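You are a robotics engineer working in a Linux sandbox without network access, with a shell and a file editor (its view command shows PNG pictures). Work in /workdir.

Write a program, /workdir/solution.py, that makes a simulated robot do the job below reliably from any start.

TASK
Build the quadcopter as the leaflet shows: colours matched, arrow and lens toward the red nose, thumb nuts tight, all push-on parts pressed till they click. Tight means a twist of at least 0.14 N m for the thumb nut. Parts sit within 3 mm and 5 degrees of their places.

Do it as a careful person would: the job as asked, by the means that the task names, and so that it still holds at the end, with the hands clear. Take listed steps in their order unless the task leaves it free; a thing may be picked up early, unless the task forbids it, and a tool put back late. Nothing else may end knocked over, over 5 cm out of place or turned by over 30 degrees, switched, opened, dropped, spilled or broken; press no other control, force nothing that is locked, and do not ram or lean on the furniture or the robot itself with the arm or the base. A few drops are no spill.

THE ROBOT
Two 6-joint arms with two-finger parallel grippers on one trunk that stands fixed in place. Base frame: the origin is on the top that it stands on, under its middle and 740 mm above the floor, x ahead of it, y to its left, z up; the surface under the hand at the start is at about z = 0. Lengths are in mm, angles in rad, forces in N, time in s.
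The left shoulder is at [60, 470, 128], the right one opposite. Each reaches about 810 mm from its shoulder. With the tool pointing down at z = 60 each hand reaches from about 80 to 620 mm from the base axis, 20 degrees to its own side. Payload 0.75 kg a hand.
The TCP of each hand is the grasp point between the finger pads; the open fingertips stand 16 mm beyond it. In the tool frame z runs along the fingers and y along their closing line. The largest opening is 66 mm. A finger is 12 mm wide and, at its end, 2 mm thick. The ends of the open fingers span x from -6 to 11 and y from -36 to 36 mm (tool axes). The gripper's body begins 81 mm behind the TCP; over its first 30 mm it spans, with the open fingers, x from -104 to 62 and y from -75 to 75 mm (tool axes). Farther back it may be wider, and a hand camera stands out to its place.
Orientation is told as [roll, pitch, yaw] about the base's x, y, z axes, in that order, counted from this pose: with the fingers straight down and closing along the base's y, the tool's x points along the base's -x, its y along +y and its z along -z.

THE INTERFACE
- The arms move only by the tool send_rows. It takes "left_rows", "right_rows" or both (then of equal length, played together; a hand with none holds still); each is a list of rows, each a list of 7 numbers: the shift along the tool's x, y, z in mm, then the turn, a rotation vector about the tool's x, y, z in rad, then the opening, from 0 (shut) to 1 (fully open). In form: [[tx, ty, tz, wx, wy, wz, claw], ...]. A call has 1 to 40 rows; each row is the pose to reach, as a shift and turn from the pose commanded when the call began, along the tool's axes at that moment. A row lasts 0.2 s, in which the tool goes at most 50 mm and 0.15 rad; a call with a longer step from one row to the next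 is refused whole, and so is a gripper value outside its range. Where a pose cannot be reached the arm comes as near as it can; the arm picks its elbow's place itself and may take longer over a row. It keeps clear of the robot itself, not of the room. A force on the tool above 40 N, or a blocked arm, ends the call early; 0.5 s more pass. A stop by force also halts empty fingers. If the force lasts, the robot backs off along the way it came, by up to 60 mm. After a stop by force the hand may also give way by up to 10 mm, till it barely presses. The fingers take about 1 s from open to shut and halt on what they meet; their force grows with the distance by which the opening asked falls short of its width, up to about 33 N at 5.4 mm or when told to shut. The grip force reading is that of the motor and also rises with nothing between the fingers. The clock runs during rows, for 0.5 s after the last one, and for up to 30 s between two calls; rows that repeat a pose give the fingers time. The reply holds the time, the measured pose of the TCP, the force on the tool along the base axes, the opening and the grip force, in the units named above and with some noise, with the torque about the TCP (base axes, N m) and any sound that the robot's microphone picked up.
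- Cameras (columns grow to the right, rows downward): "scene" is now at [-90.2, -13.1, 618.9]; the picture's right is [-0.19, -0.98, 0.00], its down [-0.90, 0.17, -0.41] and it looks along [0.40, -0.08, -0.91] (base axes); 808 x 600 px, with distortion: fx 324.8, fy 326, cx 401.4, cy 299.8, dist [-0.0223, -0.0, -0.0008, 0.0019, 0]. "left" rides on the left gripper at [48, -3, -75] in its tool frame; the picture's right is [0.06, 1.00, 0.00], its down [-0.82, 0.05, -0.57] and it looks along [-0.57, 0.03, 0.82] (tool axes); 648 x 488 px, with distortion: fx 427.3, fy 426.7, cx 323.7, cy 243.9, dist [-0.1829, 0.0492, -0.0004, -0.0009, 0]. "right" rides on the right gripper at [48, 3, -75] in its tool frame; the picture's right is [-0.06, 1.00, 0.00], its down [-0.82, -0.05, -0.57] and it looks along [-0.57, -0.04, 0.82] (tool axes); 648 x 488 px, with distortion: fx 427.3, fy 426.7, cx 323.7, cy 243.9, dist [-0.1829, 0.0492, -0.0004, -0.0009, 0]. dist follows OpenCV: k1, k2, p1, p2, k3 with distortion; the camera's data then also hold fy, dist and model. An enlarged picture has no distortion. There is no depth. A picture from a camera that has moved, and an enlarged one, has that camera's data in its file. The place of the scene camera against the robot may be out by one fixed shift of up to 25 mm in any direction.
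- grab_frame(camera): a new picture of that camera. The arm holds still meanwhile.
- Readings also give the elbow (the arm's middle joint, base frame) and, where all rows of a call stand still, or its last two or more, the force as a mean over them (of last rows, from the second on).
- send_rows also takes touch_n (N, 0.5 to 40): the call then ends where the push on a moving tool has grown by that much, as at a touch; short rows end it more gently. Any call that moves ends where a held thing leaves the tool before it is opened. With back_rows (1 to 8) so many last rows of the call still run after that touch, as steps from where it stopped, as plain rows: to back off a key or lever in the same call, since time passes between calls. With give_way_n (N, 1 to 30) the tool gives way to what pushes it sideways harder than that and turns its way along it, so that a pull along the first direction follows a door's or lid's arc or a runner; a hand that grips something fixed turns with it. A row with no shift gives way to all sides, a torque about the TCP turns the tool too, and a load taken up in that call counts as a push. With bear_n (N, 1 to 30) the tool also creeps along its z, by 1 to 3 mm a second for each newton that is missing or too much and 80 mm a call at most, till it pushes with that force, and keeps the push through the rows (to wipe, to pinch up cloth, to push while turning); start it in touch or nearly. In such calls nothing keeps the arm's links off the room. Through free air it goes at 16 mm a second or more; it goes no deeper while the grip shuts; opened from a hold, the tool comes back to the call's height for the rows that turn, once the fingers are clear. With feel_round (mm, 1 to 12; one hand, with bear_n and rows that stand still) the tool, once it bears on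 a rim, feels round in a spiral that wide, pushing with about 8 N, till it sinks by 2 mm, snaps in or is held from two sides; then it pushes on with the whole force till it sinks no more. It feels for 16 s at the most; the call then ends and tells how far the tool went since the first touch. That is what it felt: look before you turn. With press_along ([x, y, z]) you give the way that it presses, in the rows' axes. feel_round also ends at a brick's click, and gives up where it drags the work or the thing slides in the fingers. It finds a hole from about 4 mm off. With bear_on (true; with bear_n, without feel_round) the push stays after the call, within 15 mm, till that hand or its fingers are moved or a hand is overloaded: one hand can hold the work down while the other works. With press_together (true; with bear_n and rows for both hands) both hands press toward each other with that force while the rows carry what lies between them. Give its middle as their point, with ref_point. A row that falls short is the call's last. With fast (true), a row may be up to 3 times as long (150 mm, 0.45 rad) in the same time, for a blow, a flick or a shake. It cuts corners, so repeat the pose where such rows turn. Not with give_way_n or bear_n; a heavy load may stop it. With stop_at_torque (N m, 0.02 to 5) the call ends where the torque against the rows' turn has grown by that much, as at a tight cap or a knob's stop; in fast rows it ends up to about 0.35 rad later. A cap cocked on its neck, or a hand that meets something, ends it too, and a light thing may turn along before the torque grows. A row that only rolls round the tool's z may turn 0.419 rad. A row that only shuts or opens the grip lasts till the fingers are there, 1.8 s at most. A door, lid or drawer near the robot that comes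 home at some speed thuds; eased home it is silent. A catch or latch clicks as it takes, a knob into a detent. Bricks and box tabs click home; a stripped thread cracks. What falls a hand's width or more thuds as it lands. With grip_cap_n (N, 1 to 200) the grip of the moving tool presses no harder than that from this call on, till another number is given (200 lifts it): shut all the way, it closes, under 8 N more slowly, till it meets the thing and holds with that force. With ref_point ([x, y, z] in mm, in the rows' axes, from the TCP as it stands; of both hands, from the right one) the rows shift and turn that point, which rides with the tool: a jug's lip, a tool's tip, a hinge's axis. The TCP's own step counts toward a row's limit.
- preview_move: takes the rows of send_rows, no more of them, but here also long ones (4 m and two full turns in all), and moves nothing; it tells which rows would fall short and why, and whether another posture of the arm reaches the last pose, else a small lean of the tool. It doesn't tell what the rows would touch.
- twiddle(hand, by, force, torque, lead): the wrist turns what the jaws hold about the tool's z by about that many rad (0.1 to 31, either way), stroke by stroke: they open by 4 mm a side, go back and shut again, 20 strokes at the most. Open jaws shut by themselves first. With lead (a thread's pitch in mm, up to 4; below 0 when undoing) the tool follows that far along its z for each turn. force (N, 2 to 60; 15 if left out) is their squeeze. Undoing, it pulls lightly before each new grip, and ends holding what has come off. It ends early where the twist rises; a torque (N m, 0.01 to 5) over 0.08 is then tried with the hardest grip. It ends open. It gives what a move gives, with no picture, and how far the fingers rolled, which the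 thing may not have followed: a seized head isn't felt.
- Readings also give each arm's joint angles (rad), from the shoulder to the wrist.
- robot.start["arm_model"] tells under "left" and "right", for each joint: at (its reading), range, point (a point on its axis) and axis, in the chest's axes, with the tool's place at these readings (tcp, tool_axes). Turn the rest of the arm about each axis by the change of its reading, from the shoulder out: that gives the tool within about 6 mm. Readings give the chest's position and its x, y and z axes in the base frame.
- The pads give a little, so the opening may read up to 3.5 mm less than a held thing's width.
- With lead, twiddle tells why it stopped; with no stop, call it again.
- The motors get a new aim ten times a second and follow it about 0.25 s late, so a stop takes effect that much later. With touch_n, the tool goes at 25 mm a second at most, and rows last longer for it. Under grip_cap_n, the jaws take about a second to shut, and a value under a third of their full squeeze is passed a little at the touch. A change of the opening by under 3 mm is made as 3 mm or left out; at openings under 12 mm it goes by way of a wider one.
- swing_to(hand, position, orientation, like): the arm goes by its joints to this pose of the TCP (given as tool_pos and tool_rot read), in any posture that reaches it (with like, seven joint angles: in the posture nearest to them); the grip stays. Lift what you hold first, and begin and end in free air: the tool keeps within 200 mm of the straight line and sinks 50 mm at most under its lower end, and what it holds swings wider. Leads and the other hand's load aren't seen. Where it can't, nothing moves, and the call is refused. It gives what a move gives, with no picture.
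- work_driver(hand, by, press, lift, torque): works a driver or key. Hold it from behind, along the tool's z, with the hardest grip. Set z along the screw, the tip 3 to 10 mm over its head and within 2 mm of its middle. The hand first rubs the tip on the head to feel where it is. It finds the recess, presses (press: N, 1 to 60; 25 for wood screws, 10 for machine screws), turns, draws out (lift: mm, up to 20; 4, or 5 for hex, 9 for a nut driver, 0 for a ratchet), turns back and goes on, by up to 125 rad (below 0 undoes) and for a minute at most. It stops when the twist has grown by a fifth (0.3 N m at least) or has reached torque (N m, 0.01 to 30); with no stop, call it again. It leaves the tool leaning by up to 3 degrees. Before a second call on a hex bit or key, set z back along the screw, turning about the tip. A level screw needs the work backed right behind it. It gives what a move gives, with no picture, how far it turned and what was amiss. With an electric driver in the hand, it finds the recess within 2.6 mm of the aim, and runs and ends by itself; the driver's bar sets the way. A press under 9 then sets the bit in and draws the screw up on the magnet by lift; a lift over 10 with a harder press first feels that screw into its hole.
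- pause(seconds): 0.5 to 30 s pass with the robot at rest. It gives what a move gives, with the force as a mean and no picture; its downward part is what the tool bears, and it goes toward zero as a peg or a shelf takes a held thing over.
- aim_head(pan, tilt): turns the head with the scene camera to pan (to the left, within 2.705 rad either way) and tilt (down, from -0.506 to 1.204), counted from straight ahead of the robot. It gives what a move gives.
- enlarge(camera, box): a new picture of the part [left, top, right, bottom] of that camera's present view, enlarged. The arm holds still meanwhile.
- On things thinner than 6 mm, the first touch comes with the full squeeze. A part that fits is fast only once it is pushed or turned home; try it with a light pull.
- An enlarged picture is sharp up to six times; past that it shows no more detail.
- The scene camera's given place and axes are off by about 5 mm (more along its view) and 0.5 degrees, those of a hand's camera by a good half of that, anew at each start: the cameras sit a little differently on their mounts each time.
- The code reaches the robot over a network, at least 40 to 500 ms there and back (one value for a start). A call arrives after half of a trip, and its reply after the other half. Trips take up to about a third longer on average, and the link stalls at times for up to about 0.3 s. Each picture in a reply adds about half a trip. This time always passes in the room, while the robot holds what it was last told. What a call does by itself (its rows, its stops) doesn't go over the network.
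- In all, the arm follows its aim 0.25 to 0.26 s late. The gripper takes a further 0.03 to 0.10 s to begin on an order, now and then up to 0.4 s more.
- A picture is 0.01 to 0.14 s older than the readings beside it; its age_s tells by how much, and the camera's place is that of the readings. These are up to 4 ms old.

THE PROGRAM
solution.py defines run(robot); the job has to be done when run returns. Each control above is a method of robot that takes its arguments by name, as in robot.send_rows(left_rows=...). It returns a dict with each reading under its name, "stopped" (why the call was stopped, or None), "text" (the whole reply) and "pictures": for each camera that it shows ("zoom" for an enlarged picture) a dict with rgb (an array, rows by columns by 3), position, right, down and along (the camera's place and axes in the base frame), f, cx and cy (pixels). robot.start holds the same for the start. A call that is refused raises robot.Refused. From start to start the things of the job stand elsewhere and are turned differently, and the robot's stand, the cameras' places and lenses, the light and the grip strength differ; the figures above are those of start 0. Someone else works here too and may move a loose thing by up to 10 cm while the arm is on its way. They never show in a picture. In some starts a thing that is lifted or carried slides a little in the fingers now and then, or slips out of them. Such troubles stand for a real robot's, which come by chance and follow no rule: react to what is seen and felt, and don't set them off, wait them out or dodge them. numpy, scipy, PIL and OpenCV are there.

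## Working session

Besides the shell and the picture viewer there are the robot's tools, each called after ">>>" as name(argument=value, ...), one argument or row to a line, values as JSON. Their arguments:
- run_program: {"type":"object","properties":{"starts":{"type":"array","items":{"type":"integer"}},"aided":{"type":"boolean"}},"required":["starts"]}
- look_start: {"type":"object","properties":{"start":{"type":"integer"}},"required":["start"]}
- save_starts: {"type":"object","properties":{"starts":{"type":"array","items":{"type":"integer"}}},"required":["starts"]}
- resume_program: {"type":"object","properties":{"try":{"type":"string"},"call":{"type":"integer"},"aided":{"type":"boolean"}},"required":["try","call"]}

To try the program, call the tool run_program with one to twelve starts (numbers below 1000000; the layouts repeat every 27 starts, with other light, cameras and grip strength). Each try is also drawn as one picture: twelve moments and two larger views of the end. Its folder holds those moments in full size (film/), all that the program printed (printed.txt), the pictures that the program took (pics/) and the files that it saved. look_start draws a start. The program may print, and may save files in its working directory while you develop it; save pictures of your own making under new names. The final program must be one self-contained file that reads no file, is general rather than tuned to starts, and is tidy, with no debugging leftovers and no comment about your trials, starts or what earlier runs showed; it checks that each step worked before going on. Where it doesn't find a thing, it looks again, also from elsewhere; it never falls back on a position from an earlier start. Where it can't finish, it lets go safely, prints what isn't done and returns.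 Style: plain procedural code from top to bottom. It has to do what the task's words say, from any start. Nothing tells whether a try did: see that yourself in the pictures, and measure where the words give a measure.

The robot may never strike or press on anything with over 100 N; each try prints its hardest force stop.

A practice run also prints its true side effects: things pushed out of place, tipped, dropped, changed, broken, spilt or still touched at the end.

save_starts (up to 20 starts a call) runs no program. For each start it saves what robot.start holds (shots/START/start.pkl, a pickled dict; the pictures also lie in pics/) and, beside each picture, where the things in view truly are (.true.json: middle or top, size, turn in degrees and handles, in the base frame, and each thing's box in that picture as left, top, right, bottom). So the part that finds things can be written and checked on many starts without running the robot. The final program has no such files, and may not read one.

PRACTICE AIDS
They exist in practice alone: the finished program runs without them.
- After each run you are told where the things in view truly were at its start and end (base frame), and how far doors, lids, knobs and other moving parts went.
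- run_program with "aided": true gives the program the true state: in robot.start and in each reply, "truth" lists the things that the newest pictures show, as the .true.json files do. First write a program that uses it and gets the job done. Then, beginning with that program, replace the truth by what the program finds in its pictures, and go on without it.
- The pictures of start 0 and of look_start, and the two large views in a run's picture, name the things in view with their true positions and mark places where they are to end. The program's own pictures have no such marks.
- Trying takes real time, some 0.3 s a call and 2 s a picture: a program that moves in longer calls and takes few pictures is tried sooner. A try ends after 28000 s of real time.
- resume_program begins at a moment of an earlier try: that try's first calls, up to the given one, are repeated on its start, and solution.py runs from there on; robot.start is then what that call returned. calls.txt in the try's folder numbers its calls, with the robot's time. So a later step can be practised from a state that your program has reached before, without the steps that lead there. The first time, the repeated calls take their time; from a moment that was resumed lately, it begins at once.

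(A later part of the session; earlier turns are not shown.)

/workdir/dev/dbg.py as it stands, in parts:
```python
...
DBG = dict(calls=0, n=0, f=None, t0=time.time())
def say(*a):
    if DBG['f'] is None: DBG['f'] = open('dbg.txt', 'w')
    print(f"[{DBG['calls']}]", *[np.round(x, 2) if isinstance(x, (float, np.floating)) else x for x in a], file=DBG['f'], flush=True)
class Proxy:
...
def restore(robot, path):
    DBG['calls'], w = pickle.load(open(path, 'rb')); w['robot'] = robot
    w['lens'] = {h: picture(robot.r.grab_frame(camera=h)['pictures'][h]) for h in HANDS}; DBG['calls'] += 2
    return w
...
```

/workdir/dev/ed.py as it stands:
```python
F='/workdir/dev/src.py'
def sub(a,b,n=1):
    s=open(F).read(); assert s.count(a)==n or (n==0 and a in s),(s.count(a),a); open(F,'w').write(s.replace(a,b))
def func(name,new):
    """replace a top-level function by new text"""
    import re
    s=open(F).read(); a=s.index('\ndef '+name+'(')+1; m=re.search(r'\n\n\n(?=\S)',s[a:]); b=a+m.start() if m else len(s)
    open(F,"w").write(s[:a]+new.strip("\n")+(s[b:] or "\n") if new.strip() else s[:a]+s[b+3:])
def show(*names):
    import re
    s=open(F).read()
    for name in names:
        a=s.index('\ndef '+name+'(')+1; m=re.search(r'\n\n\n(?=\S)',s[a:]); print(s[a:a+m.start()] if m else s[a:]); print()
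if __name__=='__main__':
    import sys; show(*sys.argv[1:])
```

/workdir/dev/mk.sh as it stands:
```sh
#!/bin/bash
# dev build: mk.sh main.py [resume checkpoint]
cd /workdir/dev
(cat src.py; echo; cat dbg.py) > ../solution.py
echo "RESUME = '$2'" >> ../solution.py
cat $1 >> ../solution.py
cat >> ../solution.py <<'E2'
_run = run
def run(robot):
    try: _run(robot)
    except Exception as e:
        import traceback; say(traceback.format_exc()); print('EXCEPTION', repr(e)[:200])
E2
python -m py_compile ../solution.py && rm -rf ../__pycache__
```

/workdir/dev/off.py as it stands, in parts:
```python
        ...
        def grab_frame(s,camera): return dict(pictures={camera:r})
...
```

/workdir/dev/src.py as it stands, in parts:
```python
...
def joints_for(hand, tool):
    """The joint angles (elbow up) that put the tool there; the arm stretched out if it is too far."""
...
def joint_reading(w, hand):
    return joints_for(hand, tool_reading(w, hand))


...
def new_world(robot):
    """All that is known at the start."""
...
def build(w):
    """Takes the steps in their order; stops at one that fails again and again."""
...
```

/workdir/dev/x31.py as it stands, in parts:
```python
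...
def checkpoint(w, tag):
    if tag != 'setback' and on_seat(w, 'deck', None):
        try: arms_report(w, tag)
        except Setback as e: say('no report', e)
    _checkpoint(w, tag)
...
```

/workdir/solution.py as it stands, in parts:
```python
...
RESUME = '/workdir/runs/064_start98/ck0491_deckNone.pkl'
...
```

```bash
cd /workdir/dev; sed -n 905,1180p src.py
```

```text
    w["looked"] = {hand: joint_reading(w, hand) for hand in HANDS}
    w["mount"] = {hand: inv(w["aim"][hand]) @ camera_pose(robot.start["pictures"][hand]) for hand in HANDS}
    w["lens"] = {hand: picture(robot.start["pictures"][hand]) for hand in HANDS}
    w["claw"], w["held"] = dict.fromkeys(HANDS, 1.0), dict.fromkeys(HANDS)
    w.update(surveyed=False, site=None, snaps=0)
    w["free"] = np.zeros(LEAFLET_GRID.shape[:2], np.uint8)
    return w


# ---------------------------------------------------------------- moving

FULL_OPENING, TRAVEL_HEIGHT = 66.0, 150.0
JOINT_STIFFNESS = np.array([43.0, 265.0, 227.0, 10.4, 150.0, 10.4])
TIP = np.array([3.5, 0.0, 16.0])


class Setback(Exception):
    """A step did not go as it should."""


def play(hand, joints):
    """By how much each joint trails its command: the middle and half the width of its friction band."""
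    load = weight_levers(hand, joints)[1]
    return np.array([0, 10 - 5 * load, 2, 0, -5, 0]) / 1000, np.array([1.6, 4 + 1.65 * abs(load), 6, 3, 3.5, 1.6]) / 1000


def trailing(hand, joints, aims):
    """What the joints will read after these commands."""
    for aim in aims:
        wanted = joints_for(hand, aim)
        middle, half = play(hand, wanted)
        joints = np.clip(joints, wanted - middle - half, wanted - middle + half)
    return joints


def take_reply(w, hand, reply, reset):
    """Keeps a reply; reset tells that the robot has set its command to where the hand is."""
    w["reply"] = reply
    w["snaps"] += reply["text"].count("snap") - reply["text"].count("pop")
    if reset:
        joints = joint_reading(w, hand)
        w["aim"][hand] = links(hand, joints + play(hand, joints)[0])[6]
    return reply


def send(w, hand, aims, opening=None, free=True, **options):
    """Sends the commanded poses as rows and tells whether they all ran; free: nothing should be in the way."""
    if opening is not None:
        w["claw"][hand] = float(np.clip(opening / FULL_OPENING, 0, 1))
    expected, back = trailing(hand, joint_reading(w, hand), aims), inv(w["aim"][hand])
    rows = [[*(back @ aim)[:3, 3].tolist(), *turn_of(back @ aim).tolist(), w["claw"][hand]] for aim in aims]
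    reply = w["robot"].send_rows(**{hand + "_rows": rows}, **options)
    cut = bool(reply["stopped"]) or "out of reach" in reply["text"]
    w["aim"][hand] = aims[-1]
    take_reply(w, hand, reply, cut)
    if free and not cut:
        off = joint_reading(w, hand) - expected
        trust = 0.9 if norm(gap(inv(back), aims[-1])[:3]) > 20 else 0.5 / max(1, norm(jacobian(hand, expected)[:3] @ off) / 2.5)
        w["aim"][hand] = links(hand, joints_for(hand, aims[-1]) + trust * off)[6]
    dbg_reply(w, hand, reply, expected)  #D
    if w["held"][hand] and w["claw"][hand] == 0 and ("left the tool" in reply["text"] or reply[hand + "_opening"] < 3):
        raise Setback(f"the {name_of(w['held'][hand])} slipped out of the fingers")
    return not cut


def set_jaws(w, hand, opening, **options):
    return send(w, hand, [w["aim"][hand]] * 2, opening, free=False, **options)


def leg(hand, start, end, straight):
    """Poses after start up to end, a row's step apart: along a straight line, or else joint by joint."""
    first, last, step = joints_for(hand, start), joints_for(hand, end), gap(start, end)
    for count in range(1, 200):
        poses = [nudged(start, step * t) if straight else links(hand, first + (last - first) * t)[6]
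                 for t in np.linspace(0, 1, count + 1)]
        steps = np.array([gap(a, b) for a, b in zip(poses, poses[1:])])
        if norm(steps[:, :3], axis=1).max() < 42 and norm(steps[:, 3:], axis=1).max() < 0.13:
            break
    return poses[1:]


def follow(w, hand, aims, opening=None):
    for first in range(0, len(aims), 20):
        batch = aims[first:first + 20]
        if not send(w, hand, batch + batch[-1:], opening):
            raise Setback(f"the {hand} arm's move was cut short")


def attainable(hand, tool, near, margin=0.06):
    """The pose with its joints held within their ranges, coming from a pose near it."""
    beside = joints_for(hand, near)
    return links(hand, np.clip(beside + wrapped(joints_for(hand, tool) - beside), JOINT_LOW + margin, JOINT_HIGH - margin))[6]


def aim_to_reach(w, hand, goal, joints):
    """The command that brings the joints from these readings to the tool's goal."""
    wanted = joints_for(hand, attainable(hand, reading_for(w, hand, goal), links(hand, joints)[6], 0.03))
    middle, half = play(hand, wanted)
    return links(hand, wanted + middle + half * np.clip((wanted - joints) / 0.002, -1, 1))[6]


def move_to(w, hand, goal, opening=None):
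    """A short straight move to a true pose of the tool."""
    follow(w, hand, leg(hand, w["aim"][hand], aim_to_reach(w, hand, goal, joint_reading(w, hand)), True), opening)


def shifts_to(w, hand, point, places, twist=(0, 0, 0)):
    """Commands that turn the tool by twist and take its point through the places, friction allowed for."""
    wanted, joints, aims = joints_for(hand, nudged(w["aim"][hand], np.r_[0, 0, 0, twist])), joint_reading(w, hand), []
    for place in places:
        tool, (middle, half) = true_tool(w, hand, joints), play(hand, wanted)
        slopes = lever(tool[:3, :3] @ point) @ jacobian(hand, joints)
        to_joints, way, step, tries = inv(slopes)[:, :3], place - apply(tool, point), np.zeros(3), []
        for _ in range(150):
            lag = wanted + to_joints @ step - middle - joints
            left = way - slopes[:3] @ (lag - np.clip(lag, -half, half))
            tries.append((norm(left), step))
            step = step + 0.3 * left
        step = min(tries, key=lambda tried: tried[0])[1]
        wanted = wanted + to_joints @ step / max(1, norm(step) / 40, np.abs(to_joints @ step).max() / 0.15)
        aims.append(links(hand, wanted)[6])
        joints = trailing(hand, joints, aims[-1:])
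    return aims


def step_to(w, hand, point, place, free=True, twist=(0, 0, 0)):
    """One small step of the tool's point toward a place; gives what is left of the way."""
    if not send(w, hand, shifts_to(w, hand, point, [place], twist) * 2, free=free):
        raise Setback(f"the {hand} hand met something")
    return place - apply(true_tool(w, hand), point)


def steer(w, hand, point, goal, tolerance, stride=4.0):
    """Brings the tool to the goal in strides, and then its point sideways to within the tolerance."""
    start, place = apply(true_tool(w, hand), point), apply(goal, point)
    count, held_up = int(np.ceil(norm(place - start) / stride + 0.01)), 0
    for k in range(1, count + 8):
        twist = gap(true_tool(w, hand), goal)[3:]
        twist *= min(1, 0.06 / max(norm(twist), 1e-6)) * (norm(twist) > 0.007 and k <= count + 2)
        share = np.minimum(k / count * np.array([1.5, 1.5, 1]), 1)
        miss = step_to(w, hand, point, start + (place - start) * share, twist=twist)
        note('   miss', miss)  #D
        held_up = held_up + 1 if miss[2] < -2.2 and w["reply"][hand + "_wrist_force"][2] > 4 else 0
        if held_up > 2 or miss[2] < -7 and held_up or miss[2] < -12:
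            raise Setback(f"the {hand} hand is held up")
        if k >= count and norm(miss * (1, 1, 0.4)) < tolerance * (1 + 0.1 * (k - count)):
            break
    return miss


def sink(w, hand, point, way, stride=2.0):
    """Moves the tool's point by way without correcting, so that what it meets can guide it."""
    start = apply(true_tool(w, hand), point)
    shares = np.linspace(0, 1, int(np.clip(norm(way) / stride, 1, 30)) + 2)[1:]
    aims = shifts_to(w, hand, point, start + shares[:, None] * way)
    return send(w, hand, aims + aims[-1:], free=False)


def pressing(w, hand, point, force):
    """The command under which the tool, held up at its point where it is, presses down with this force."""
    joints = joint_reading(w, hand)
    levers = -(lever(tool_reading(w, hand)[:3, :3] @ point) @ jacobian(hand, joints))[2] / 1000
    middle, half = play(hand, joints)
    return links(hand, joints + middle + levers * force / JOINT_STIFFNESS + half * np.clip(levers * force, -1, 1))[6]


def press(w, hand, point, force):
    """Goes over gently to pressing straight down with the force; none lets go of the push."""
    start, step = w["aim"][hand], gap(w["aim"][hand], pressing(w, hand, point, force))
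    aims = [nudged(start, step * share) for share in np.linspace(0, 1, int(norm(step[:3]) / 4) + 3)[1:]]
    return send(w, hand, aims + aims[-1:] * 2, free=False)


def wrist_of(hand, tool):
    return tool[:3, 3] - WRIST_TO_TCP * tool[:3, 2] - SHOULDER[hand]


def within_reach(hand, tool, span=596.0):
    """The tool drawn toward the shoulder as far as the arm's length demands."""
    wrist = wrist_of(hand, tool)
    excess = norm(wrist[:2]) - np.sqrt(span ** 2 - wrist[2] ** 2)
    return shift(-max(excess, 0) * level(wrist)) @ tool


def lifted(hand, tool):
    return attainable(hand, within_reach(hand, shift(0, 0, max(TRAVEL_HEIGHT - tool[2, 3], 0)) @ tool), tool)


def in_the_clear(hand, tool):
    """The nearest pose where the hand can swing and roll clear of the pole, the leaflet and its own base."""
    x, y, _ = wrist_of(hand, tool)
    waist, reach = np.arctan2(y, x), np.hypot(x, y)
    around = shift(SHOULDER[hand])
    return attainable(hand, around @ turn(0, 0, np.clip(waist, -1.2, 1.2)) @ shift(np.clip(reach, 240, 420) - reach)
                      @ turn(0, 0, -waist) @ inv(around) @ tool, tool)


def travel(w, hand, goal, opening=None):
    """Takes the tool up, across and down to a true pose."""
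    start, end = w["aim"][hand], reading_for(w, hand, goal)
    stops = [start, lifted(hand, start), lifted(hand, end)]
    if norm(gap(start, end) * (1, 1, 0, 200, 200, 200)) > 90:
        stops[2:2] = [in_the_clear(hand, stop) for stop in stops[1:]]
    aims = [aim for k, (a, b) in enumerate(zip(stops, stops[1:])) if norm(a - b) > 0.01 for aim in leg(hand, a, b, k == 0)]
    last = aim_to_reach(w, hand, goal, joints_for(hand, stops[-1]))
    follow(w, hand, aims + leg(hand, stops[-1], last, True), opening)


def station(hand, inward, reach, height, tilt=0.0, roll=0.0):
    """A pose by the waist's turn toward the middle, the distance from the shoulder and the lean outward."""
    side = 1 if hand == "right" else -1
    return (shift(*SHOULDER[hand][:2]) @ turn(0, 0, side * inward) @ shift(reach, 0, height) @ turn(0, -tilt, 0)
            @ FINGERS_DOWN @ turn(0, 0, -side * roll))


def bend_elbow(w, hand):
    """Draws in an arm that is stretched so far that rows could fold its elbow the wrong way."""
    if w["reply"][hand + "_joint angles"][3] < 0.45:
        goal = station(hand, 0.6, 330, 260)
        waist, shoulder, elbow, _, wrist, _ = joints_for(hand, goal).tolist()
        take_reply(w, hand, w["robot"].swing_to(hand=hand, position=goal[:3, 3].tolist(), orientation=[0.0, 0.0, waist],
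                                                like=[-waist, shoulder, 0.0, elbow, 0.0, wrist, 0.0]), True)
        say('swung', w["reply"][hand + "_joint angles"])  #D


def park(w, hand):
    goal = station(hand, 0, 280, 260)
    if tool_reading(w, hand)[2, 3] > 230 and norm(tool_reading(w, hand)[:3, 3] - goal[:3, 3]) > 50:
        follow(w, hand, leg(hand, w["aim"][hand], goal, False))
    elif norm(tool_reading(w, hand)[:3, 3] - goal[:3, 3]) > 50:
        travel(w, hand, goal)


def make_room_for(w, hand):
    park(w, HANDS[1 - HANDS.index(hand)])


# ---------------------------------------------------------------- planning

CELL, CORNER_OF_MAP, MAP_SIZE = 2.0, np.array([-160.0, -840.0]), (840, 500)
LEAFLET_GRID = np.stack(np.meshgrid(np.arange(400, 700, 6.0), np.arange(-360, 361, 6.0), 0.0), -1)[:, :, 0]
LEAFLET_HEIGHT, LEAFLET_LEAN = 270.0, 0.42
POLE, ROOM = (20.0, 0.0), 14.0
# points on the gripper, and how far the robot keeps them from the axis of the arm's base
FLANKS = [(0, 0, -30), *product((-20, 20), (-80, 80), [-70]), (-104, 0, -81), (-104, 0, -111)]
OFF_BASE = np.array([158, 103, 103, 103, 103, 120, 120])
# how much more a strained posture counts at a seat than on the table
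SEAT_CARE = 2.5
# per kind: where the fingertips go (x, z), the width between them, and the turns of the hand that will do
ROUND = np.arange(12) * PI / 6
GRIPS = dict(body=(0, 2, 59.6, (0, PI)), arm=(17.8, 1.5, 18.1, (0, PI)), deck=(4, 4.8, 35.7, (0, PI)),
             nut=(0, 5, 19.6, ROUND), controller=(0, 6.5, 30, ROUND[::3]), canopy=(0, 5, 42, ROUND[::3]),
             battery=(0, 13, 30, (0, PI)), camera=(0, 8, 20, (0, PI)), antenna=(0, 37, 13.7, ROUND),
             propeller=(0, 3, 14.9, (0, PI, 0.35, -0.35, PI + 0.35, PI - 0.35)))
# where a tipped part is pinched (x, z, width), with the fingers closing along its x, its y or its z
ENDWISE = dict(arm=(MOTOR_REACH, 21, 25.9), propeller=(0, 16.5, 14.4), camera=(4.6, 14, 29.2), battery=(0, 13, 40))
SIDEWAYS = dict(nut=(0, 8, 19.6), antenna=(0, 41, 13.7), camera=(0, 11, 20), battery=(0, 13, 30),
                controller=(0, 6.5, 30), canopy=(0, 8, 42))
FLATWISE = dict(arm=(17.8, 4.5, 9.05))


def note_free_mat(w, shot):
    """Marks the mat that a picture shows at the back of the table; the leaflet stands on the rest."""
    seen = apply(inv(shot["camera"]), LEAFLET_GRID)
    rays = np.clip(seen[..., :2] / np.maximum(seen[..., 2:], 1), -1.3, 1.3)
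    pixels = (to_pixels(shot["pics"][0], rays) / 2).astype(np.float32)
    w["free"] |= cv2.remap(shot["mat"].astype(np.uint8), pixels, None, cv2.INTER_NEAREST)


def cells(points):
    return np.clip(np.round((points[..., :2] - CORNER_OF_MAP) / CELL), 0, np.array(MAP_SIZE[::-1]) - 1).astype(np.int32)


def height_maps(w, *but):
    """The heights of all that stands on the table, widened by a small, a middling and a large margin."""
    heights = np.zeros(MAP_SIZE, np.float32)
```

```bash
cd /workdir/dev; sed -n '866,882p' ../runs/070_start98/calls.txt | cut -c1-400; cat dbg.py; grep -n "ROLL_END" src.py | head
```

```text
866 1232.2 s send_rows
867 1233.2 s send_rows
868 1234.3 s send_rows
869 1235.4 s send_rows
870 1236.5 s send_rows
871 1237.9 s send_rows
872 1240.0 s send_rows
873 1241.1 s send_rows
874 1243.6 s send_rows
875 1244.8 s send_rows
876 1246.1 s send_rows
877 1247.3 s send_rows
878 1249.8 s send_rows
879 1251.0 s send_rows
880 1253.0 s send_rows
881 1254.0 s send_rows
882 1254.2 s grab_frame
import pickle, time, os
np.set_printoptions(precision=2, suppress=True, linewidth=200)
DBG = dict(calls=0, n=0, f=None, t0=time.time())
def say(*a):
    if DBG['f'] is None: DBG['f'] = open('dbg.txt', 'w')
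    print(f"[{DBG['calls']}]", *[np.round(x, 2) if isinstance(x, (float, np.floating)) else x for x in a], file=DBG['f'], flush=True)
class Proxy:
    def __init__(s, r): s.r = r; s.start = r.start; s.Refused = r.Refused
    def __getattr__(s, name):
        f = getattr(s.r, name)
        def call(**k):
            DBG['calls'] += 1
            out = f(**k)
            if out.get('truth'): DBG['truth'] = out['truth']
            if name not in ('grab_frame', 'enlarge'):
                import re
                odd = [l for l in out['text'].split('\n') if not re.match(r'(time|stops so far|left_|right_|chest|head pan|truth|every row|left joints allow|right joints allow)', l) and l.strip()]
                if odd or out['stopped']: say(name, 'TEXT', out['stopped'], odd)
                if out['stopped'] and 'torque' not in out['stopped'] and 'twist' not in out['stopped']:
                    h = 'left' if 'left_rows' in k else 'right'
                    say('   STOP', h, out[h + '_tool_pos'], out[h + '_tool_rot'], out[h + '_wrist_force'], out[h + '_joint angles'], 'rows', len(k.get(h + '_rows', [])))
            return out
        return call
def note(*a):
    if DBG.get('g') is None: DBG['g'] = open('moves.txt', 'w')
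    print(f"[{DBG['calls']}]", *[np.round(x, 2) if isinstance(x, (float, np.floating)) else x for x in a], file=DBG['g'], flush=True)
def dbg_reply(w, hand, reply, expected):
    import sys
    note(sys._getframe(2).f_code.co_name, sys._getframe(3).f_code.co_name, hand[0], 'tip', apply(true_tool(w, hand), TIP), 'dq', np.round((joint_reading(w, hand) - expected) * 1000, 0), 'F', reply[hand + '_wrist_force'], 'T', reply[hand + '_ft_torque'], 'open', reply[hand + '_opening'])
def dbg_pic(shot, tag, things=()):
    ims = []
    for pic in shot['pics']:
        I = np.ascontiguousarray(np.clip(pic['rgb'], 0, 255).astype(np.uint8)[:, :, ::-1])
        V = inv(shot['camera'])
        for k, (solids, T) in enumerate(things):
            r = outline(pic, solids, V @ T, [(s, V @ t) for j, (s, t) in enumerate(things) if j != k] + [(shot['jaws'], V @ shot['tool'])], 7)
            for q in to_pixels(pic, r['rays']): cv2.circle(I, (int(round(q[0] * 4)), int(round(q[1] * 4))), 4, ((255, 255, 0), (255, 0, 255), (0, 255, 255))[k % 3], -1, cv2.LINE_AA, 2)
        ims.append(cv2.resize(I, (648, 488), interpolation=cv2.INTER_AREA))
    cv2.imwrite(f"d{DBG['calls']:04d}_{tag}.jpg", np.hstack(ims), [cv2.IMWRITE_JPEG_QUALITY, 85])
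def checkpoint(w, tag):
    say('CHECKPOINT', tag, 'cpu', round(time.process_time()), 'real', round(time.time() - DBG['t0']))
    pickle.dump((DBG['calls'], {k: ({a: b for a, b in v.items() if a not in ('pictures', 'truth')} if k == 'reply' else v) for k, v in w.items() if k not in ('robot', 'lens')}), open(f"ck{DBG['calls']:04d}_{tag}.pkl", 'wb'))
def restore(robot, path):
    DBG['calls'], w = pickle.load(open(path, 'rb')); w['robot'] = robot
    w['lens'] = {h: picture(robot.r.grab_frame(camera=h)['pictures'][h]) for h in HANDS}; DBG['calls'] += 2
    return w
def deg(step): return np.r_[step[:3], np.degrees(step[3:])]
def dump(w, shot, tag):
    s = dict(shot, pics=[dict(p, rgb=p['rgb'].astype(np.uint8)) for p in shot['pics']])
    pickle.dump((s, {k: v for k, v in w.items() if k not in ('robot', 'lens', 'reply')}), open(f"s{DBG['calls']:04d}_{tag}.pkl", 'wb'))
def truth_near(p, kind, r=70):
    names = dict(arm='motor arm', nut='thumb nut', camera='drone camera', deck='top deck', controller='flight controller', battery='battery pack')
    return [(t['centre'], 'tilt', t.get('tilt')) for t in DBG.get('truth', []) if t['name'] == names.get(kind, kind) and norm(np.array(t['centre'])[:2] - p[:2]) < r]
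2080:ROLL_END, NUT_WIDTH, NUT_OPENING = 2.85, GRIPS["nut"][2], 32.0
2094:    angles = np.linspace(-ROLL_END, PI - ROLL_END, 60) - now
2125:    while joint_reading(w, hand)[5] < ROLL_END - 0.1 and gripping(w, hand, NUT_WIDTH):
2126:        left = ROLL_END - joint_reading(w, hand)[5]
```

```bash
cd /workdir/dev; cat > x32.py <<'E'
_send = send
def send(w, hand, aims, *a, **k):
    import sys
    out = _send(w, hand, aims, *a, **k)
    if DBG.get('watch'):
        r = w['robot'].grab_frame(camera='scene')
        t = [(x['centre'], x.get('turn')) for x in r['truth'] if x['name'] == 'drone body']
        if not DBG.get('shown'): DBG['shown'] = 1; say([x for x in r['truth'] if x['name'] == 'drone body'])
        say('T', sys._getframe(1).f_code.co_name, sys._getframe(2).f_code.co_name, 'j6', joint_reading(w, hand)[5], 'aim6', joints_for(hand, w['aim'][hand])[5], 'Tz', w['reply'][hand + '_ft_torque'][2], [(x['centre'], [v for kk, v in x.items() if 'turn' in kk or 'yaw' in kk]) for x in r['truth'] if x['name'] == 'drone body'])
    return out
_anew = grip_nut_anew
def grip_nut_anew(w, hand, nut):
    checkpoint(w, 'stroke')
    DBG['watch'] = nut['seat'][2, 3] - nut['ideal'][2, 3] < 1.6
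    _anew(w, hand, nut)
def run(robot):
    global STEPS
    robot = Proxy(robot)
    w = restore(robot, RESUME) if RESUME else new_world(robot)
    STEPS = [('nut', 1)]
    build(w)
E
./mk.sh x32.py /workdir/runs/070_start98/ck0653_nut0.pkl
```

```text
(no output)
```

>>> resume_program(
  try="070_start98",
  call=653,
  aided=true,
)

```text
start 98: the program ran to its end; ended at 1247 s after 236 calls; force stops 0; side effects: none; picture: runs/071_start98/film.png
truly, at the start (base frame, mm): drone body middle [439.0, 195.0, 15.0], turned -105.0 degrees; motor arm middle [166.0, 174.0, 19.0], turned 116.0 degrees; motor arm middle [217.0, 384.0, 19.0], turned 113.0 degrees; motor arm middle [282.0, 244.0, 19.0], turned 107.0 degrees; motor arm middle [359.0, 335.0, 19.0], turned 87.0 degrees; top deck middle [480.0, 370.0, 7.0], turned 54.0 degrees; flight controller middle [308.0, 50.0, 7.0], turned -35.0 degrees; canopy middle [241.0, -155.0, 12.0], turned -42.0 degrees; battery pack middle [352.0, -322.0, 13.0], turned -118.0 degrees; drone camera middle [433.0, -464.0, 11.0], turned 156.0 degrees; antenna middle [266.0, 125.0, 8.0], turned 13.0 degrees; propeller middle [226.0, -262.0, 9.0], turned 62.0 degrees; propeller middle [151.0, -98.0, 9.0], turned 132.0 degrees; propeller middle [387.0, -95.0, 9.0], turned 178.0 degrees; propeller middle [353.0, -57.0, 9.0], turned 6.0 degrees; thumb nut middle [435.0, 28.0, 7.0], turned 11.0 degrees
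truly, at the end (base frame, mm): drone body middle [267.0, -15.0, 15.0], turned 89.0 degrees; motor arm middle [193.0, 42.0, 22.0], turned 136.0 degrees; motor arm middle [192.0, -70.0, 22.0], turned -138.0 degrees; motor arm middle [308.0, -72.0, 22.0], turned -43.0 degrees; motor arm middle [307.0, 43.0, 22.0], turned 47.0 degrees; top deck middle [232.0, -15.0, 24.0], turned 89.0 degrees; flight controller middle [212.0, 239.0, 7.0], turned 90.0 degrees; canopy middle [241.0, -155.0, 12.0], turned -42.0 degrees; battery pack middle [352.0, -322.0, 13.0], turned -118.0 degrees; drone camera middle [433.0, -464.0, 11.0], turned 156.0 degrees; antenna middle [266.0, 125.0, 8.0], turned 13.0 degrees; propeller middle [226.0, -262.0, 9.0], turned 62.0 degrees; propeller middle [389.0, -399.0, 9.0], turned 0.0 degrees; propeller middle [389.0, -221.0, 9.0], turned 179.0 degrees; propeller middle [111.0, -219.0, 9.0], turned 89.0 degrees; thumb nut middle [284.0, 19.0, 27.0], turned 13.0 degrees
```

```bash
cd /workdir/runs/071_start98; tail -60 dbg.txt | cut -c1-200; ls *.pkl
```

```text
[773] STROKE 6 twist 0.0 True height 2.92
[775] CHECKPOINT stroke cpu 9 real 265
[777]   observe body 0.36 [ 0.07 -0.33  0.1  -0.09 -0.19  0.02]
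[777] drone turned 0.03 nut 0.63 [ 0.57 -0.2   2.66]
[784]       twist 0.03 0.05 j6 2.84 tip z 4.78
[785] STROKE 7 twist 0.0 True height 2.66
[787] CHECKPOINT stroke cpu 10 real 281
[789]   observe body 0.35 [-0.24 -0.83  0.05 -0.27 -0.08  0.1 ]
[789] drone turned 0.1 nut 0.62 [ 0.64 -0.25  2.47]
[797]       twist 0.02 0.0 j6 2.85 tip z 7.15
[798] STROKE 8 twist 0.0 True height 2.47
[800] CHECKPOINT stroke cpu 11 real 297
[802]   observe body 0.34 [ 0.34 -0.39  0.15 -0.23 -0.16 -0.04]
[802] drone turned -0.03 nut 0.6 [ 0.65 -0.29  2.15]
[810]       twist 0.03 0.07 j6 2.84 tip z 5.99
[811] STROKE 9 twist 0.0 True height 2.15
[813] CHECKPOINT stroke cpu 11 real 314
[815]   observe body 0.33 [-0.05 -0.15  0.12 -0.11 -0.14 -0.22]
[815] drone turned -0.21 nut 0.57 [ 0.63 -0.41  1.89]
[822]       twist 0.0 0.11 j6 2.84 tip z 5.55
[823] STROKE 10 twist 0.0 True height 1.89
[825] CHECKPOINT stroke cpu 12 real 332
[827]   observe body 0.36 [-0.14 -0.96  0.02 -0.19  0.04  0.06]
[827] drone turned 0.05 nut 0.62 [ 0.79 -0.61  1.95]
[835]       twist 0.05 0.12 j6 2.83 tip z 7.1
[836] STROKE 11 twist 0.0 True height 1.95
[838] CHECKPOINT stroke cpu 13 real 348
[840]   observe body 0.34 [ 0.43 -0.51  0.1  -0.01 -0.24 -0.01]
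[840] drone turned 0.02 nut 0.62 [ 0.61 -0.45  1.12]
[850] send_rows TEXT stopped in row 15 (right hand): the torque grew by the amount asked; the commanded pose is now the measured one ['stopped in row 15 (right hand): the torque grew by the amount ask
[851]       twist 0.02 -0.02 j6 2.82 tip z 5.85
[852] STROKE 12 twist 0.0 True height 1.12
[854] CHECKPOINT stroke cpu 14 real 366
[856] [{'name': 'drone body', 'centre': [266.0, -18.0, 15.0], 'size': [95.0, 130.0, 29.0], 'yaw': 87.0, 'tilt': 0, 'foot_top_z': [0.0, 29.0]}]
[856] T roll grip_nut_anew j6 -0.39 aim6 -0.4 Tz -0.01 [([266.0, -18.0, 15.0], [87.0])]
[857]   observe body 0.33 [-0.55  0.09  0.06 -0.07  0.04  0.28]
[857] drone turned 0.27 nut 0.62 [ 0.61 -0.14  0.13]
[859] T step_to steer j6 -0.39 aim6 -0.39 Tz -0.03 [([266.0, -18.0, 15.0], [87.0])]
[861] T step_to steer j6 -0.39 aim6 -0.39 Tz -0.02 [([266.0, -18.0, 15.0], [87.0])]
[863] T step_to steer j6 -0.39 aim6 -0.39 Tz -0.04 [([266.0, -18.0, 15.0], [87.0])]
[865] T step_to steer j6 -0.39 aim6 -0.39 Tz -0.07 [([266.0, -18.0, 15.0], [87.0])]
[867] T set_jaws grip_nut_anew j6 -0.39 aim6 -0.39 Tz -0.05 [([266.0, -18.0, 15.0], [87.0])]
[869] T press stroke j6 -0.39 aim6 -0.39 Tz 0.0 [([266.0, -18.0, 15.0], [87.0])]
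[870] send_rows TEXT stopped in row 3 (right hand): the torque grew by the amount asked; the commanded pose is now the measured one ['stopped in row 3 (right hand): the torque grew by the amount asked
[871] T roll stroke j6 -0.16 aim6 -0.16 Tz -0.13 [([267.0, -15.0, 15.0], [90.0])]
[873] T press stroke j6 -0.17 aim6 -0.16 Tz -0.08 [([267.0, -15.0, 15.0], [90.0])]
[873]       twist -0.08 0.06 j6 -0.17 tip z 4.26
[875] T roll stroke j6 -0.11 aim6 -0.07 Tz 0.22 [([267.0, -15.0, 15.0], [89.0])]
[875]       twist 0.22 0.46 j6 -0.11 tip z 3.96
[877] T roll stroke j6 -0.01 aim6 0.03 Tz 0.29 [([267.0, -15.0, 15.0], [89.0])]
[877]       twist 0.29 0.5 j6 -0.01 tip z 3.56
[879] T roll stroke j6 -0.02 aim6 -0.0 Tz -0.01 [([267.0, -15.0, 15.0], [89.0])]
[881] T press screw_down j6 -0.02 aim6 -0.02 Tz -0.07 [([267.0, -15.0, 15.0], [89.0])]
[881] STROKE 13 twist 0.34 True height 0.13
[883] T set_jaws screw_down j6 -0.03 aim6 -0.02 Tz 0.02 [([267.0, -15.0, 15.0], [89.0])]
[885] T sink let_go j6 -0.04 aim6 -0.02 Tz -0.06 [([267.0, -15.0, 15.0], [89.0])]
[887] T follow move_to j6 -0.04 aim6 -0.04 Tz -0.05 [([267.0, -15.0, 15.0], [89.0])]
[889]   observe body 0.39 [ 0.9   1.61 -2.14 -0.15  0.57  2.49]
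[889] CHECK nut True q 0.52 off seat [ 0.55  0.24 -1.47  0.16  1.12  0.58]
[889] CHECKPOINT nut1 cpu 16 real 401
ck0694_stroke.pkl
ck0709_stroke.pkl
ck0722_stroke.pkl
ck0734_stroke.pkl
ck0749_stroke.pkl
ck0763_stroke.pkl
ck0775_stroke.pkl
ck0787_stroke.pkl
ck0800_stroke.pkl
ck0813_stroke.pkl
ck0825_stroke.pkl
ck0838_stroke.pkl
ck0854_stroke.pkl
ck0889_nut1.pkl
```

```bash
cd /workdir/dev; python ed.py hover_over press_from_above let_go fit_on_drone settle check_seat watch_drone rebuild_drone prepare_site is_done on_seat recover gripping
```

```text
def hover_over(w, part, height, opening):
    """Brings an empty hand over a part on the drone, with its fingertips at this height over the part's foot."""
    body, maps, points = w["body"], height_maps(w), hand_points(opening)
    ways = [(hand, shift(0, 0, height) @ turn(0, 0, yaw) @ FINGERS_DOWN @ shift(-TIP)) for hand in HANDS for yaw in ROUND]
    costs = [pose_cost(maps, hand, body["pose"] @ part["seat"] @ hold, points) for hand, hold in ways]
    if min(costs) == np.inf:
        raise Setback(f"the {name_of(part)} on the drone is out of reach")
    hand, hold = ways[np.argmin(costs)]
    make_room_for(w, hand)
    travel(w, hand, shift(0, 0, 50) @ body["pose"] @ part["seat"] @ hold, FULL_OPENING)
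    check_seat(w, hand, part)
    move_to(w, hand, shift(0, 0, 12) @ body["pose"] @ part["seat"] @ hold, opening)
    steer(w, hand, TIP, body["pose"] @ part["seat"] @ hold, 0.7, 4)
    return hand

def press_from_above(w, part):
    """Presses a part home with the fingertips on its top; if it will not click, it is to be put on anew."""
    part["presses"] += 1
    if part["presses"] <= 2:
        hand, snaps = hover_over(w, part, top_of(part) + 2.5, 5), w["snaps"]
        sink(w, hand, TIP, -4.5 * UP, 1.5)
        part["fast"] = push_home(w, hand, (6, 12, 17, 22, 26, 30), 7, snaps)
        let_go(w, hand, 45)
        check_seat(w, hand, part)
    if not part["fast"]:
        loosen(w, part)
        raise Setback(f"the {name_of(part)} does not click")

def let_go(w, hand, rise):
    """Opens the fingers a little and draws them back."""
    w["held"][hand] = None
    if w["claw"][hand] == 0:
        set_jaws(w, hand, w["reply"][hand + "_opening"] + 8)
    tool = true_tool(w, hand)
    sink(w, hand, TIP, -25 * tool[:3, 2], 5)
    move_to(w, hand, within_reach(hand, tool @ shift(0, 0, -rise)))

def fit_on_drone(w, shot, part, seat, spread, reaches=(8, 4)):
    """Measures where a part sits on the drone, starting from this seat; gives that and the fit's quality."""
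    body = w["body"]
    others = [(body["bare"], body["pose"]), *((other["solids"], body["pose"] @ other["seat"]) for other in fitted(w, part)),
              *in_the_way(w, shot, body, body["pose"])]
    pose = body["pose"] @ seat
    found = fit(shot["pics"][:1], shot["camera"], part["solids"], pose, spread, others, reaches)[0]
    found, quality, count, _ = fit(shot["pics"], shot["camera"], part["solids"], found, spread, others, (6, 4), prior=pose)
    return inv(body["pose"]) @ found, quality * min(1, count / 20)

def settle(w, part, seat):
    """Notes where a part sits within the play of its holes, and how high while it is not yet home."""
    off, laid_on = inv(part["ideal"]) @ seat, part["kind"] in LAID_ON
    slack, height = 0.8 if laid_on else 1.5, 0 if laid_on or part["fast"] else max(off[2, 3], 0)
    part["seat"] = part["ideal"] @ shift(*np.clip(off[:2, 3], -slack, slack), height) @ turn(0, 0, yaw_of(off))
    rebuild_drone(w)

def check_seat(w, hand, part):
    """Looks whether a part sits on its seat, or on the way into it; if it doesn't, it counts as loose again."""
    body, kind = w["body"], part["kind"]
    doubt(w, body, [1.5, 1.5, 0, 0, 0, 0.02])
    shot = take_shot(w, hand, apply(body["pose"] @ part["seat"], part["middle"]), part["radius"] + 14)
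    dbg_pic(shot, 'check', [(body["solids"], body["pose"])])  #D
    watch_drone(w, shot)
    if kind == "battery": dump(w, shot, 'check')  #D
    home, yaw = shift(0, 0, part["ideal"][2, 3] - part["seat"][2, 3]) @ part["seat"], 0.3 if kind == "propeller" else 0.05
    fits = [fit_on_drone(w, shot, part, shift(0, 0, height) @ home, [1, 1, 3, 0.05, 0.05, yaw], (14, 6))
            for height in (0, 3, 6)[:1 if part["fast"] else 3]]
    seat, quality = max(fits, key=lambda found: found[1] * (0.7 if gap(home, found[0])[2] <= -2.7 else
                                                            1.15 if found is fits[0] else 1))
    off = gap(home, seat)
    say('CHECK', name_of(part), part["fast"], 'q', quality, 'off seat', deg(off))  #D
    height, tilt = (2.7, 0.085) if kind in LAID_ON else (ENTRY[kind][1] + 2.5, 0.12)
    if part["fast"] or quality > 0.3 and norm(off[:2]) < 2.7 and -2.7 < off[2] < height and norm(off[3:5]) < tilt:
        start = home if part["fast"] or kind in LAID_ON else shift(0, 0, off[2]) @ home
        settle(w, part, fit_on_drone(w, shot, part, start, [0.4, 0.4, 0.1, 0.002, 0.002, yaw / 2])[0])
        return
    dump(w, shot, 'unseated')  #D
    part["seat"] = seat
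    loosen(w, part)
    if quality < 0.3 or off[2] <= -2.7:
        lose(part, part["last"])
        expect_tipping(w, part)
    raise Setback(f"the {name_of(part)} does not sit right")

def watch_drone(w, shot):
    """Finds the drone near its place on the map, or else takes it off the map."""
    body = w["body"]
    if observe(w, shot, body):
        return
    dump(w, shot, 'nodrone')  #D
    pivot = shift(shot["tool"][:3, 3])
    turned = [pivot @ turn(0, 0, yaw) @ inv(pivot) @ body["pose"] for yaw in np.arange(-4, 5) * 0.12]
    put_on_map(w, body, best_match(w, shot, body, turned, 25)[1], spread=(3, 3, 0.15, 0.003, 0.003, 0.03))
    remainder = TERMS[shot["hand"]][20:]
    w["cov"][remainder, remainder] += (4 * ERROR_SPREAD[20:]) ** 2
    if observe(w, shot, body, least=0.15):
        return
    lose(body, middle_of(body))
    raise Setback("the drone is not where it was")

def rebuild_drone(w):
    """Makes the body's model that of the drone as far as it is built."""
    solids = [solid(apply(part["seat"], s["points"]), s["colour"]) for part in fitted(w) for s in part["solids"]]
    w["body"].update(bulk(w["body"]["bare"] + solids), built=bool(solids))

def prepare_site(w, kind, corner):
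    """Has the body stand where both hands can work on it, with nothing else in the way."""
    body = w["body"]
    if body["pose"] is None:
        search(w, body)
    if w["site"] is None:
        w["site"] = choose_site(w)
        say('site', w["site"][:2, 3], np.degrees(yaw_of(w["site"])), site_cost(w["site"]), site_cost(body["pose"]))  #D
    if site_cost(body["pose"]) > site_cost(w["site"]) + (6 if body.get("built") else 1.5):
        clear_site(w, w["site"], 0)
        maps = height_maps(w, body)
        carry(w, body, carryings(maps, body, takings(maps, body, body["pose"], True), [w["site"]]))
    clear_site(w, body["pose"], 0 if body.get("built") else ROOM, (kind, corner))

def is_done(w, kind, corner):
    part = on_seat(w, kind, corner)
    return part is not None and part["fast"]

def on_seat(w, kind, corner):
    return next((part for part in fitted(w) if (part["kind"], part["corner"]) == (kind, corner)), None)

def recover(w):
    """After a setback: gets both hands free and clear of the work."""
    for hand in HANDS:
        part, tool = w["held"][hand], true_tool(w, hand)
        if part:
            w["held"][hand] = None
            set_jaws(w, hand, 0)
            if w["reply"][hand + "_opening"] > 3:
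                w["held"][hand] = part
                if at_its_seat(w, hand) and is_caught(w, hand):
                    count_as_on(w, hand)
                else:
                    sink(w, hand, TIP, 25 * UP, 3)
            else:
                lose(part, apply(tool @ part["grip"], part["middle"]))
                expect_tipping(w, part)
        if not w["held"][hand] and tool[2, 3] < 110:
            let_go(w, hand, 70)
        bend_elbow(w, hand)
    for hand in HANDS:
        if w["held"][hand]:
            put_back(w, hand, w["held"][hand])

def gripping(w, hand, width):
    return -4.5 < w["reply"][hand + "_opening"] - width < 2.5
```

```bash
cd /workdir/dev; grep -n "^def \|^# ---" src.py | sed -n '60,200p' | cut -c1-110
```

```text
508:def silhouette(things, lens, size):
516:def hidden_pixels(pic, things):
525:def colour_maps(rgb, colours):
533:def scan(shot, part, poses, reach):
578:def all_turns(part, spot, rest):
585:def blobs(shot, colour):
613:def sightings(shot, part):
628:# ---------------------------------------------------------------- the map
638:def tool_reading(w, hand):
644:def joint_reading(w, hand):
648:def fading(w, hand, joints):
652:def true_tool(w, hand, joints=None):
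662:def error_slopes(hand, joints):
669:def reading_for(w, hand, tool):
678:def doubt(w, part, spread):
683:def put_on_map(w, part, pose, spread=(50, 50, 0.15, 0.003, 0.003, 0.5)):
695:def lying(w, *but):
700:def surprise(w, shot, part, seen):
709:def learn(w, shot, part, seen, information):
730:# ---------------------------------------------------------------- looking
732:def camera_pose(raw):
738:def take_shot(w, hand, zoom_on=None, span=45.0):
763:def in_the_way(w, shot, part, pose):
773:def in_view(shot, point, margin=15):
781:def refine(w, shot, part, pose, spread=(8, 8, 5, 0.04, 0.04, 0.12)):
793:def observe(w, shot, part, reach=0.0, least=None):
806:def best_match(w, shot, part, poses, reach, favoured=None):
823:def alike(part, other):
827:def nearest_look(part, pose, near):
834:def turned_alike(part, pose, other):
838:def part_of_another(part, pose, others):
844:def blot_out(shot, part):
854:def likely_sightings(shot, part):
866:def take_stock(w, shot):
896:def new_world(robot):
914:# ---------------------------------------------------------------- moving
925:def play(hand, joints):
931:def trailing(hand, joints, aims):
940:def take_reply(w, hand, reply, reset):
950:def send(w, hand, aims, opening=None, free=True, **options):
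970:def set_jaws(w, hand, opening, **options):
974:def leg(hand, start, end, straight):
986:def follow(w, hand, aims, opening=None):
993:def attainable(hand, tool, near, margin=0.06):
999:def aim_to_reach(w, hand, goal, joints):
1006:def move_to(w, hand, goal, opening=None):
1011:def shifts_to(w, hand, point, places, twist=(0, 0, 0)):
1030:def step_to(w, hand, point, place, free=True, twist=(0, 0, 0)):
1037:def steer(w, hand, point, goal, tolerance, stride=4.0):
1055:def sink(w, hand, point, way, stride=2.0):
1063:def pressing(w, hand, point, force):
1071:def press(w, hand, point, force):
1078:def wrist_of(hand, tool):
1082:def within_reach(hand, tool, span=596.0):
1089:def lifted(hand, tool):
1093:def in_the_clear(hand, tool):
1102:def travel(w, hand, goal, opening=None):
1113:def station(hand, inward, reach, height, tilt=0.0, roll=0.0):
1120:def bend_elbow(w, hand):
1130:def park(w, hand):
1138:def make_room_for(w, hand):
1142:# ---------------------------------------------------------------- planning
1166:def note_free_mat(w, shot):
1174:def cells(points):
1178:def height_maps(w, *but):
1198:def finger_points(opening):
1209:def hand_points(opening):
1217:def strain(hand, tool):
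1231:def crowding(maps, points):
1238:def is_upright(pose):
1242:def is_endwise(part, hold):
1247:def is_flatwise(hold):
1251:def pinch_of(part, hold):
1256:def turning_holds(part, pose, loose):
1277:def holds(part, pose, loose):
1296:def clear_opening(part, hold):
1300:def pose_cost(maps, hand, tool, points, care=1.0):
1305:def takings(maps, part, pose, loose):
1316:def carryings(maps, part, ways, goals, care=1.0):
1323:def direct_plans(maps, part, pose, goals):
1328:def least_cost(maps, part, goals, hands=HANDS):
1335:def seats(kind, corner):
1348:def stretch(hand, places):
1354:def footprint(site, points):
1361:def corners_of(part):
1365:def apart(part, other):
1369:def clearance(site, kind, points, extra):
1375:def on_site(site, part, extra=0.0):
1379:def site_cost(site):
1389:def choose_site(w):
1398:def free_spots(w, maps, part, start, hands, onward):
1417:def layings(part, spot):
1423:def onward_cost(maps, part, pose, goals):
1430:def relay_plans(w, maps, part, goals):
1442:# ---------------------------------------------------------------- looking for parts
1448:def expect_tipping(w, part):
1456:def lose(part, where):
1461:def find_drone(w, shot):
1470:def go_aloft(w, hand, goal):
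1477:def look_out(w, hand, goal):
1488:def lookouts(w, scatter=0.0):
1495:def find_mount(w, hand):
1509:def survey(w):
1521:def search(w, part):
1535:def overlook(w, hand, part, tool):
1545:def look_at(w, hand, part):
1549:def shows_underside(shot, part, pose):
1555:def label_side_found(shot, battery, pose):
1570:def confirm(w, shot, part):
1603:# ---------------------------------------------------------------- handling
1605:def squared(part, grip):
1613:def fit_grip(w, shot, part, least):
1642:def gripping(w, hand, width):
1646:def pick(w, hand, part, hold):
1691:def let_go(w, hand, rise):
1701:def set_down(w, hand, part, goal):
1720:def shunt_plans(w, part):
1730:def room_making(w, part):
1751:def carry(w, part, plans):
1761:# ---------------------------------------------------------------- fitting parts to the drone
1772:def fitted(w, *but):
1776:def on_seat(w, kind, corner):
1780:def base_of(w, part):
1787:def rebuild_drone(w):
1793:def fit_on_drone(w, shot, part, seat, spread, reaches=(8, 4)):
1804:def settle(w, part, seat):
1812:def watch_drone(w, shot):
1829:def target_of(w, part, base_seat=None):
1837:def sight_seat(w, hand, part, close=True):
1859:def vantage(w, hand, part, target):
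1877:def sight_closely(w, hand, part, target, height):
1888:def line_up(w, hand, part):
1902:def height_over(w, hand, part, place):
1906:def circle(w, hand, point):
1914:def tipped_in_fingers(w, hand, part):
1920:def lower(w, hand, part, place):
1949:def is_caught(w, hand):
1967:def at_its_seat(w, hand):
1976:def count_as_on(w, hand):
1983:def slide_on(w, hand, part, target):
1998:def push_home(w, hand, forces, give, snaps):
```

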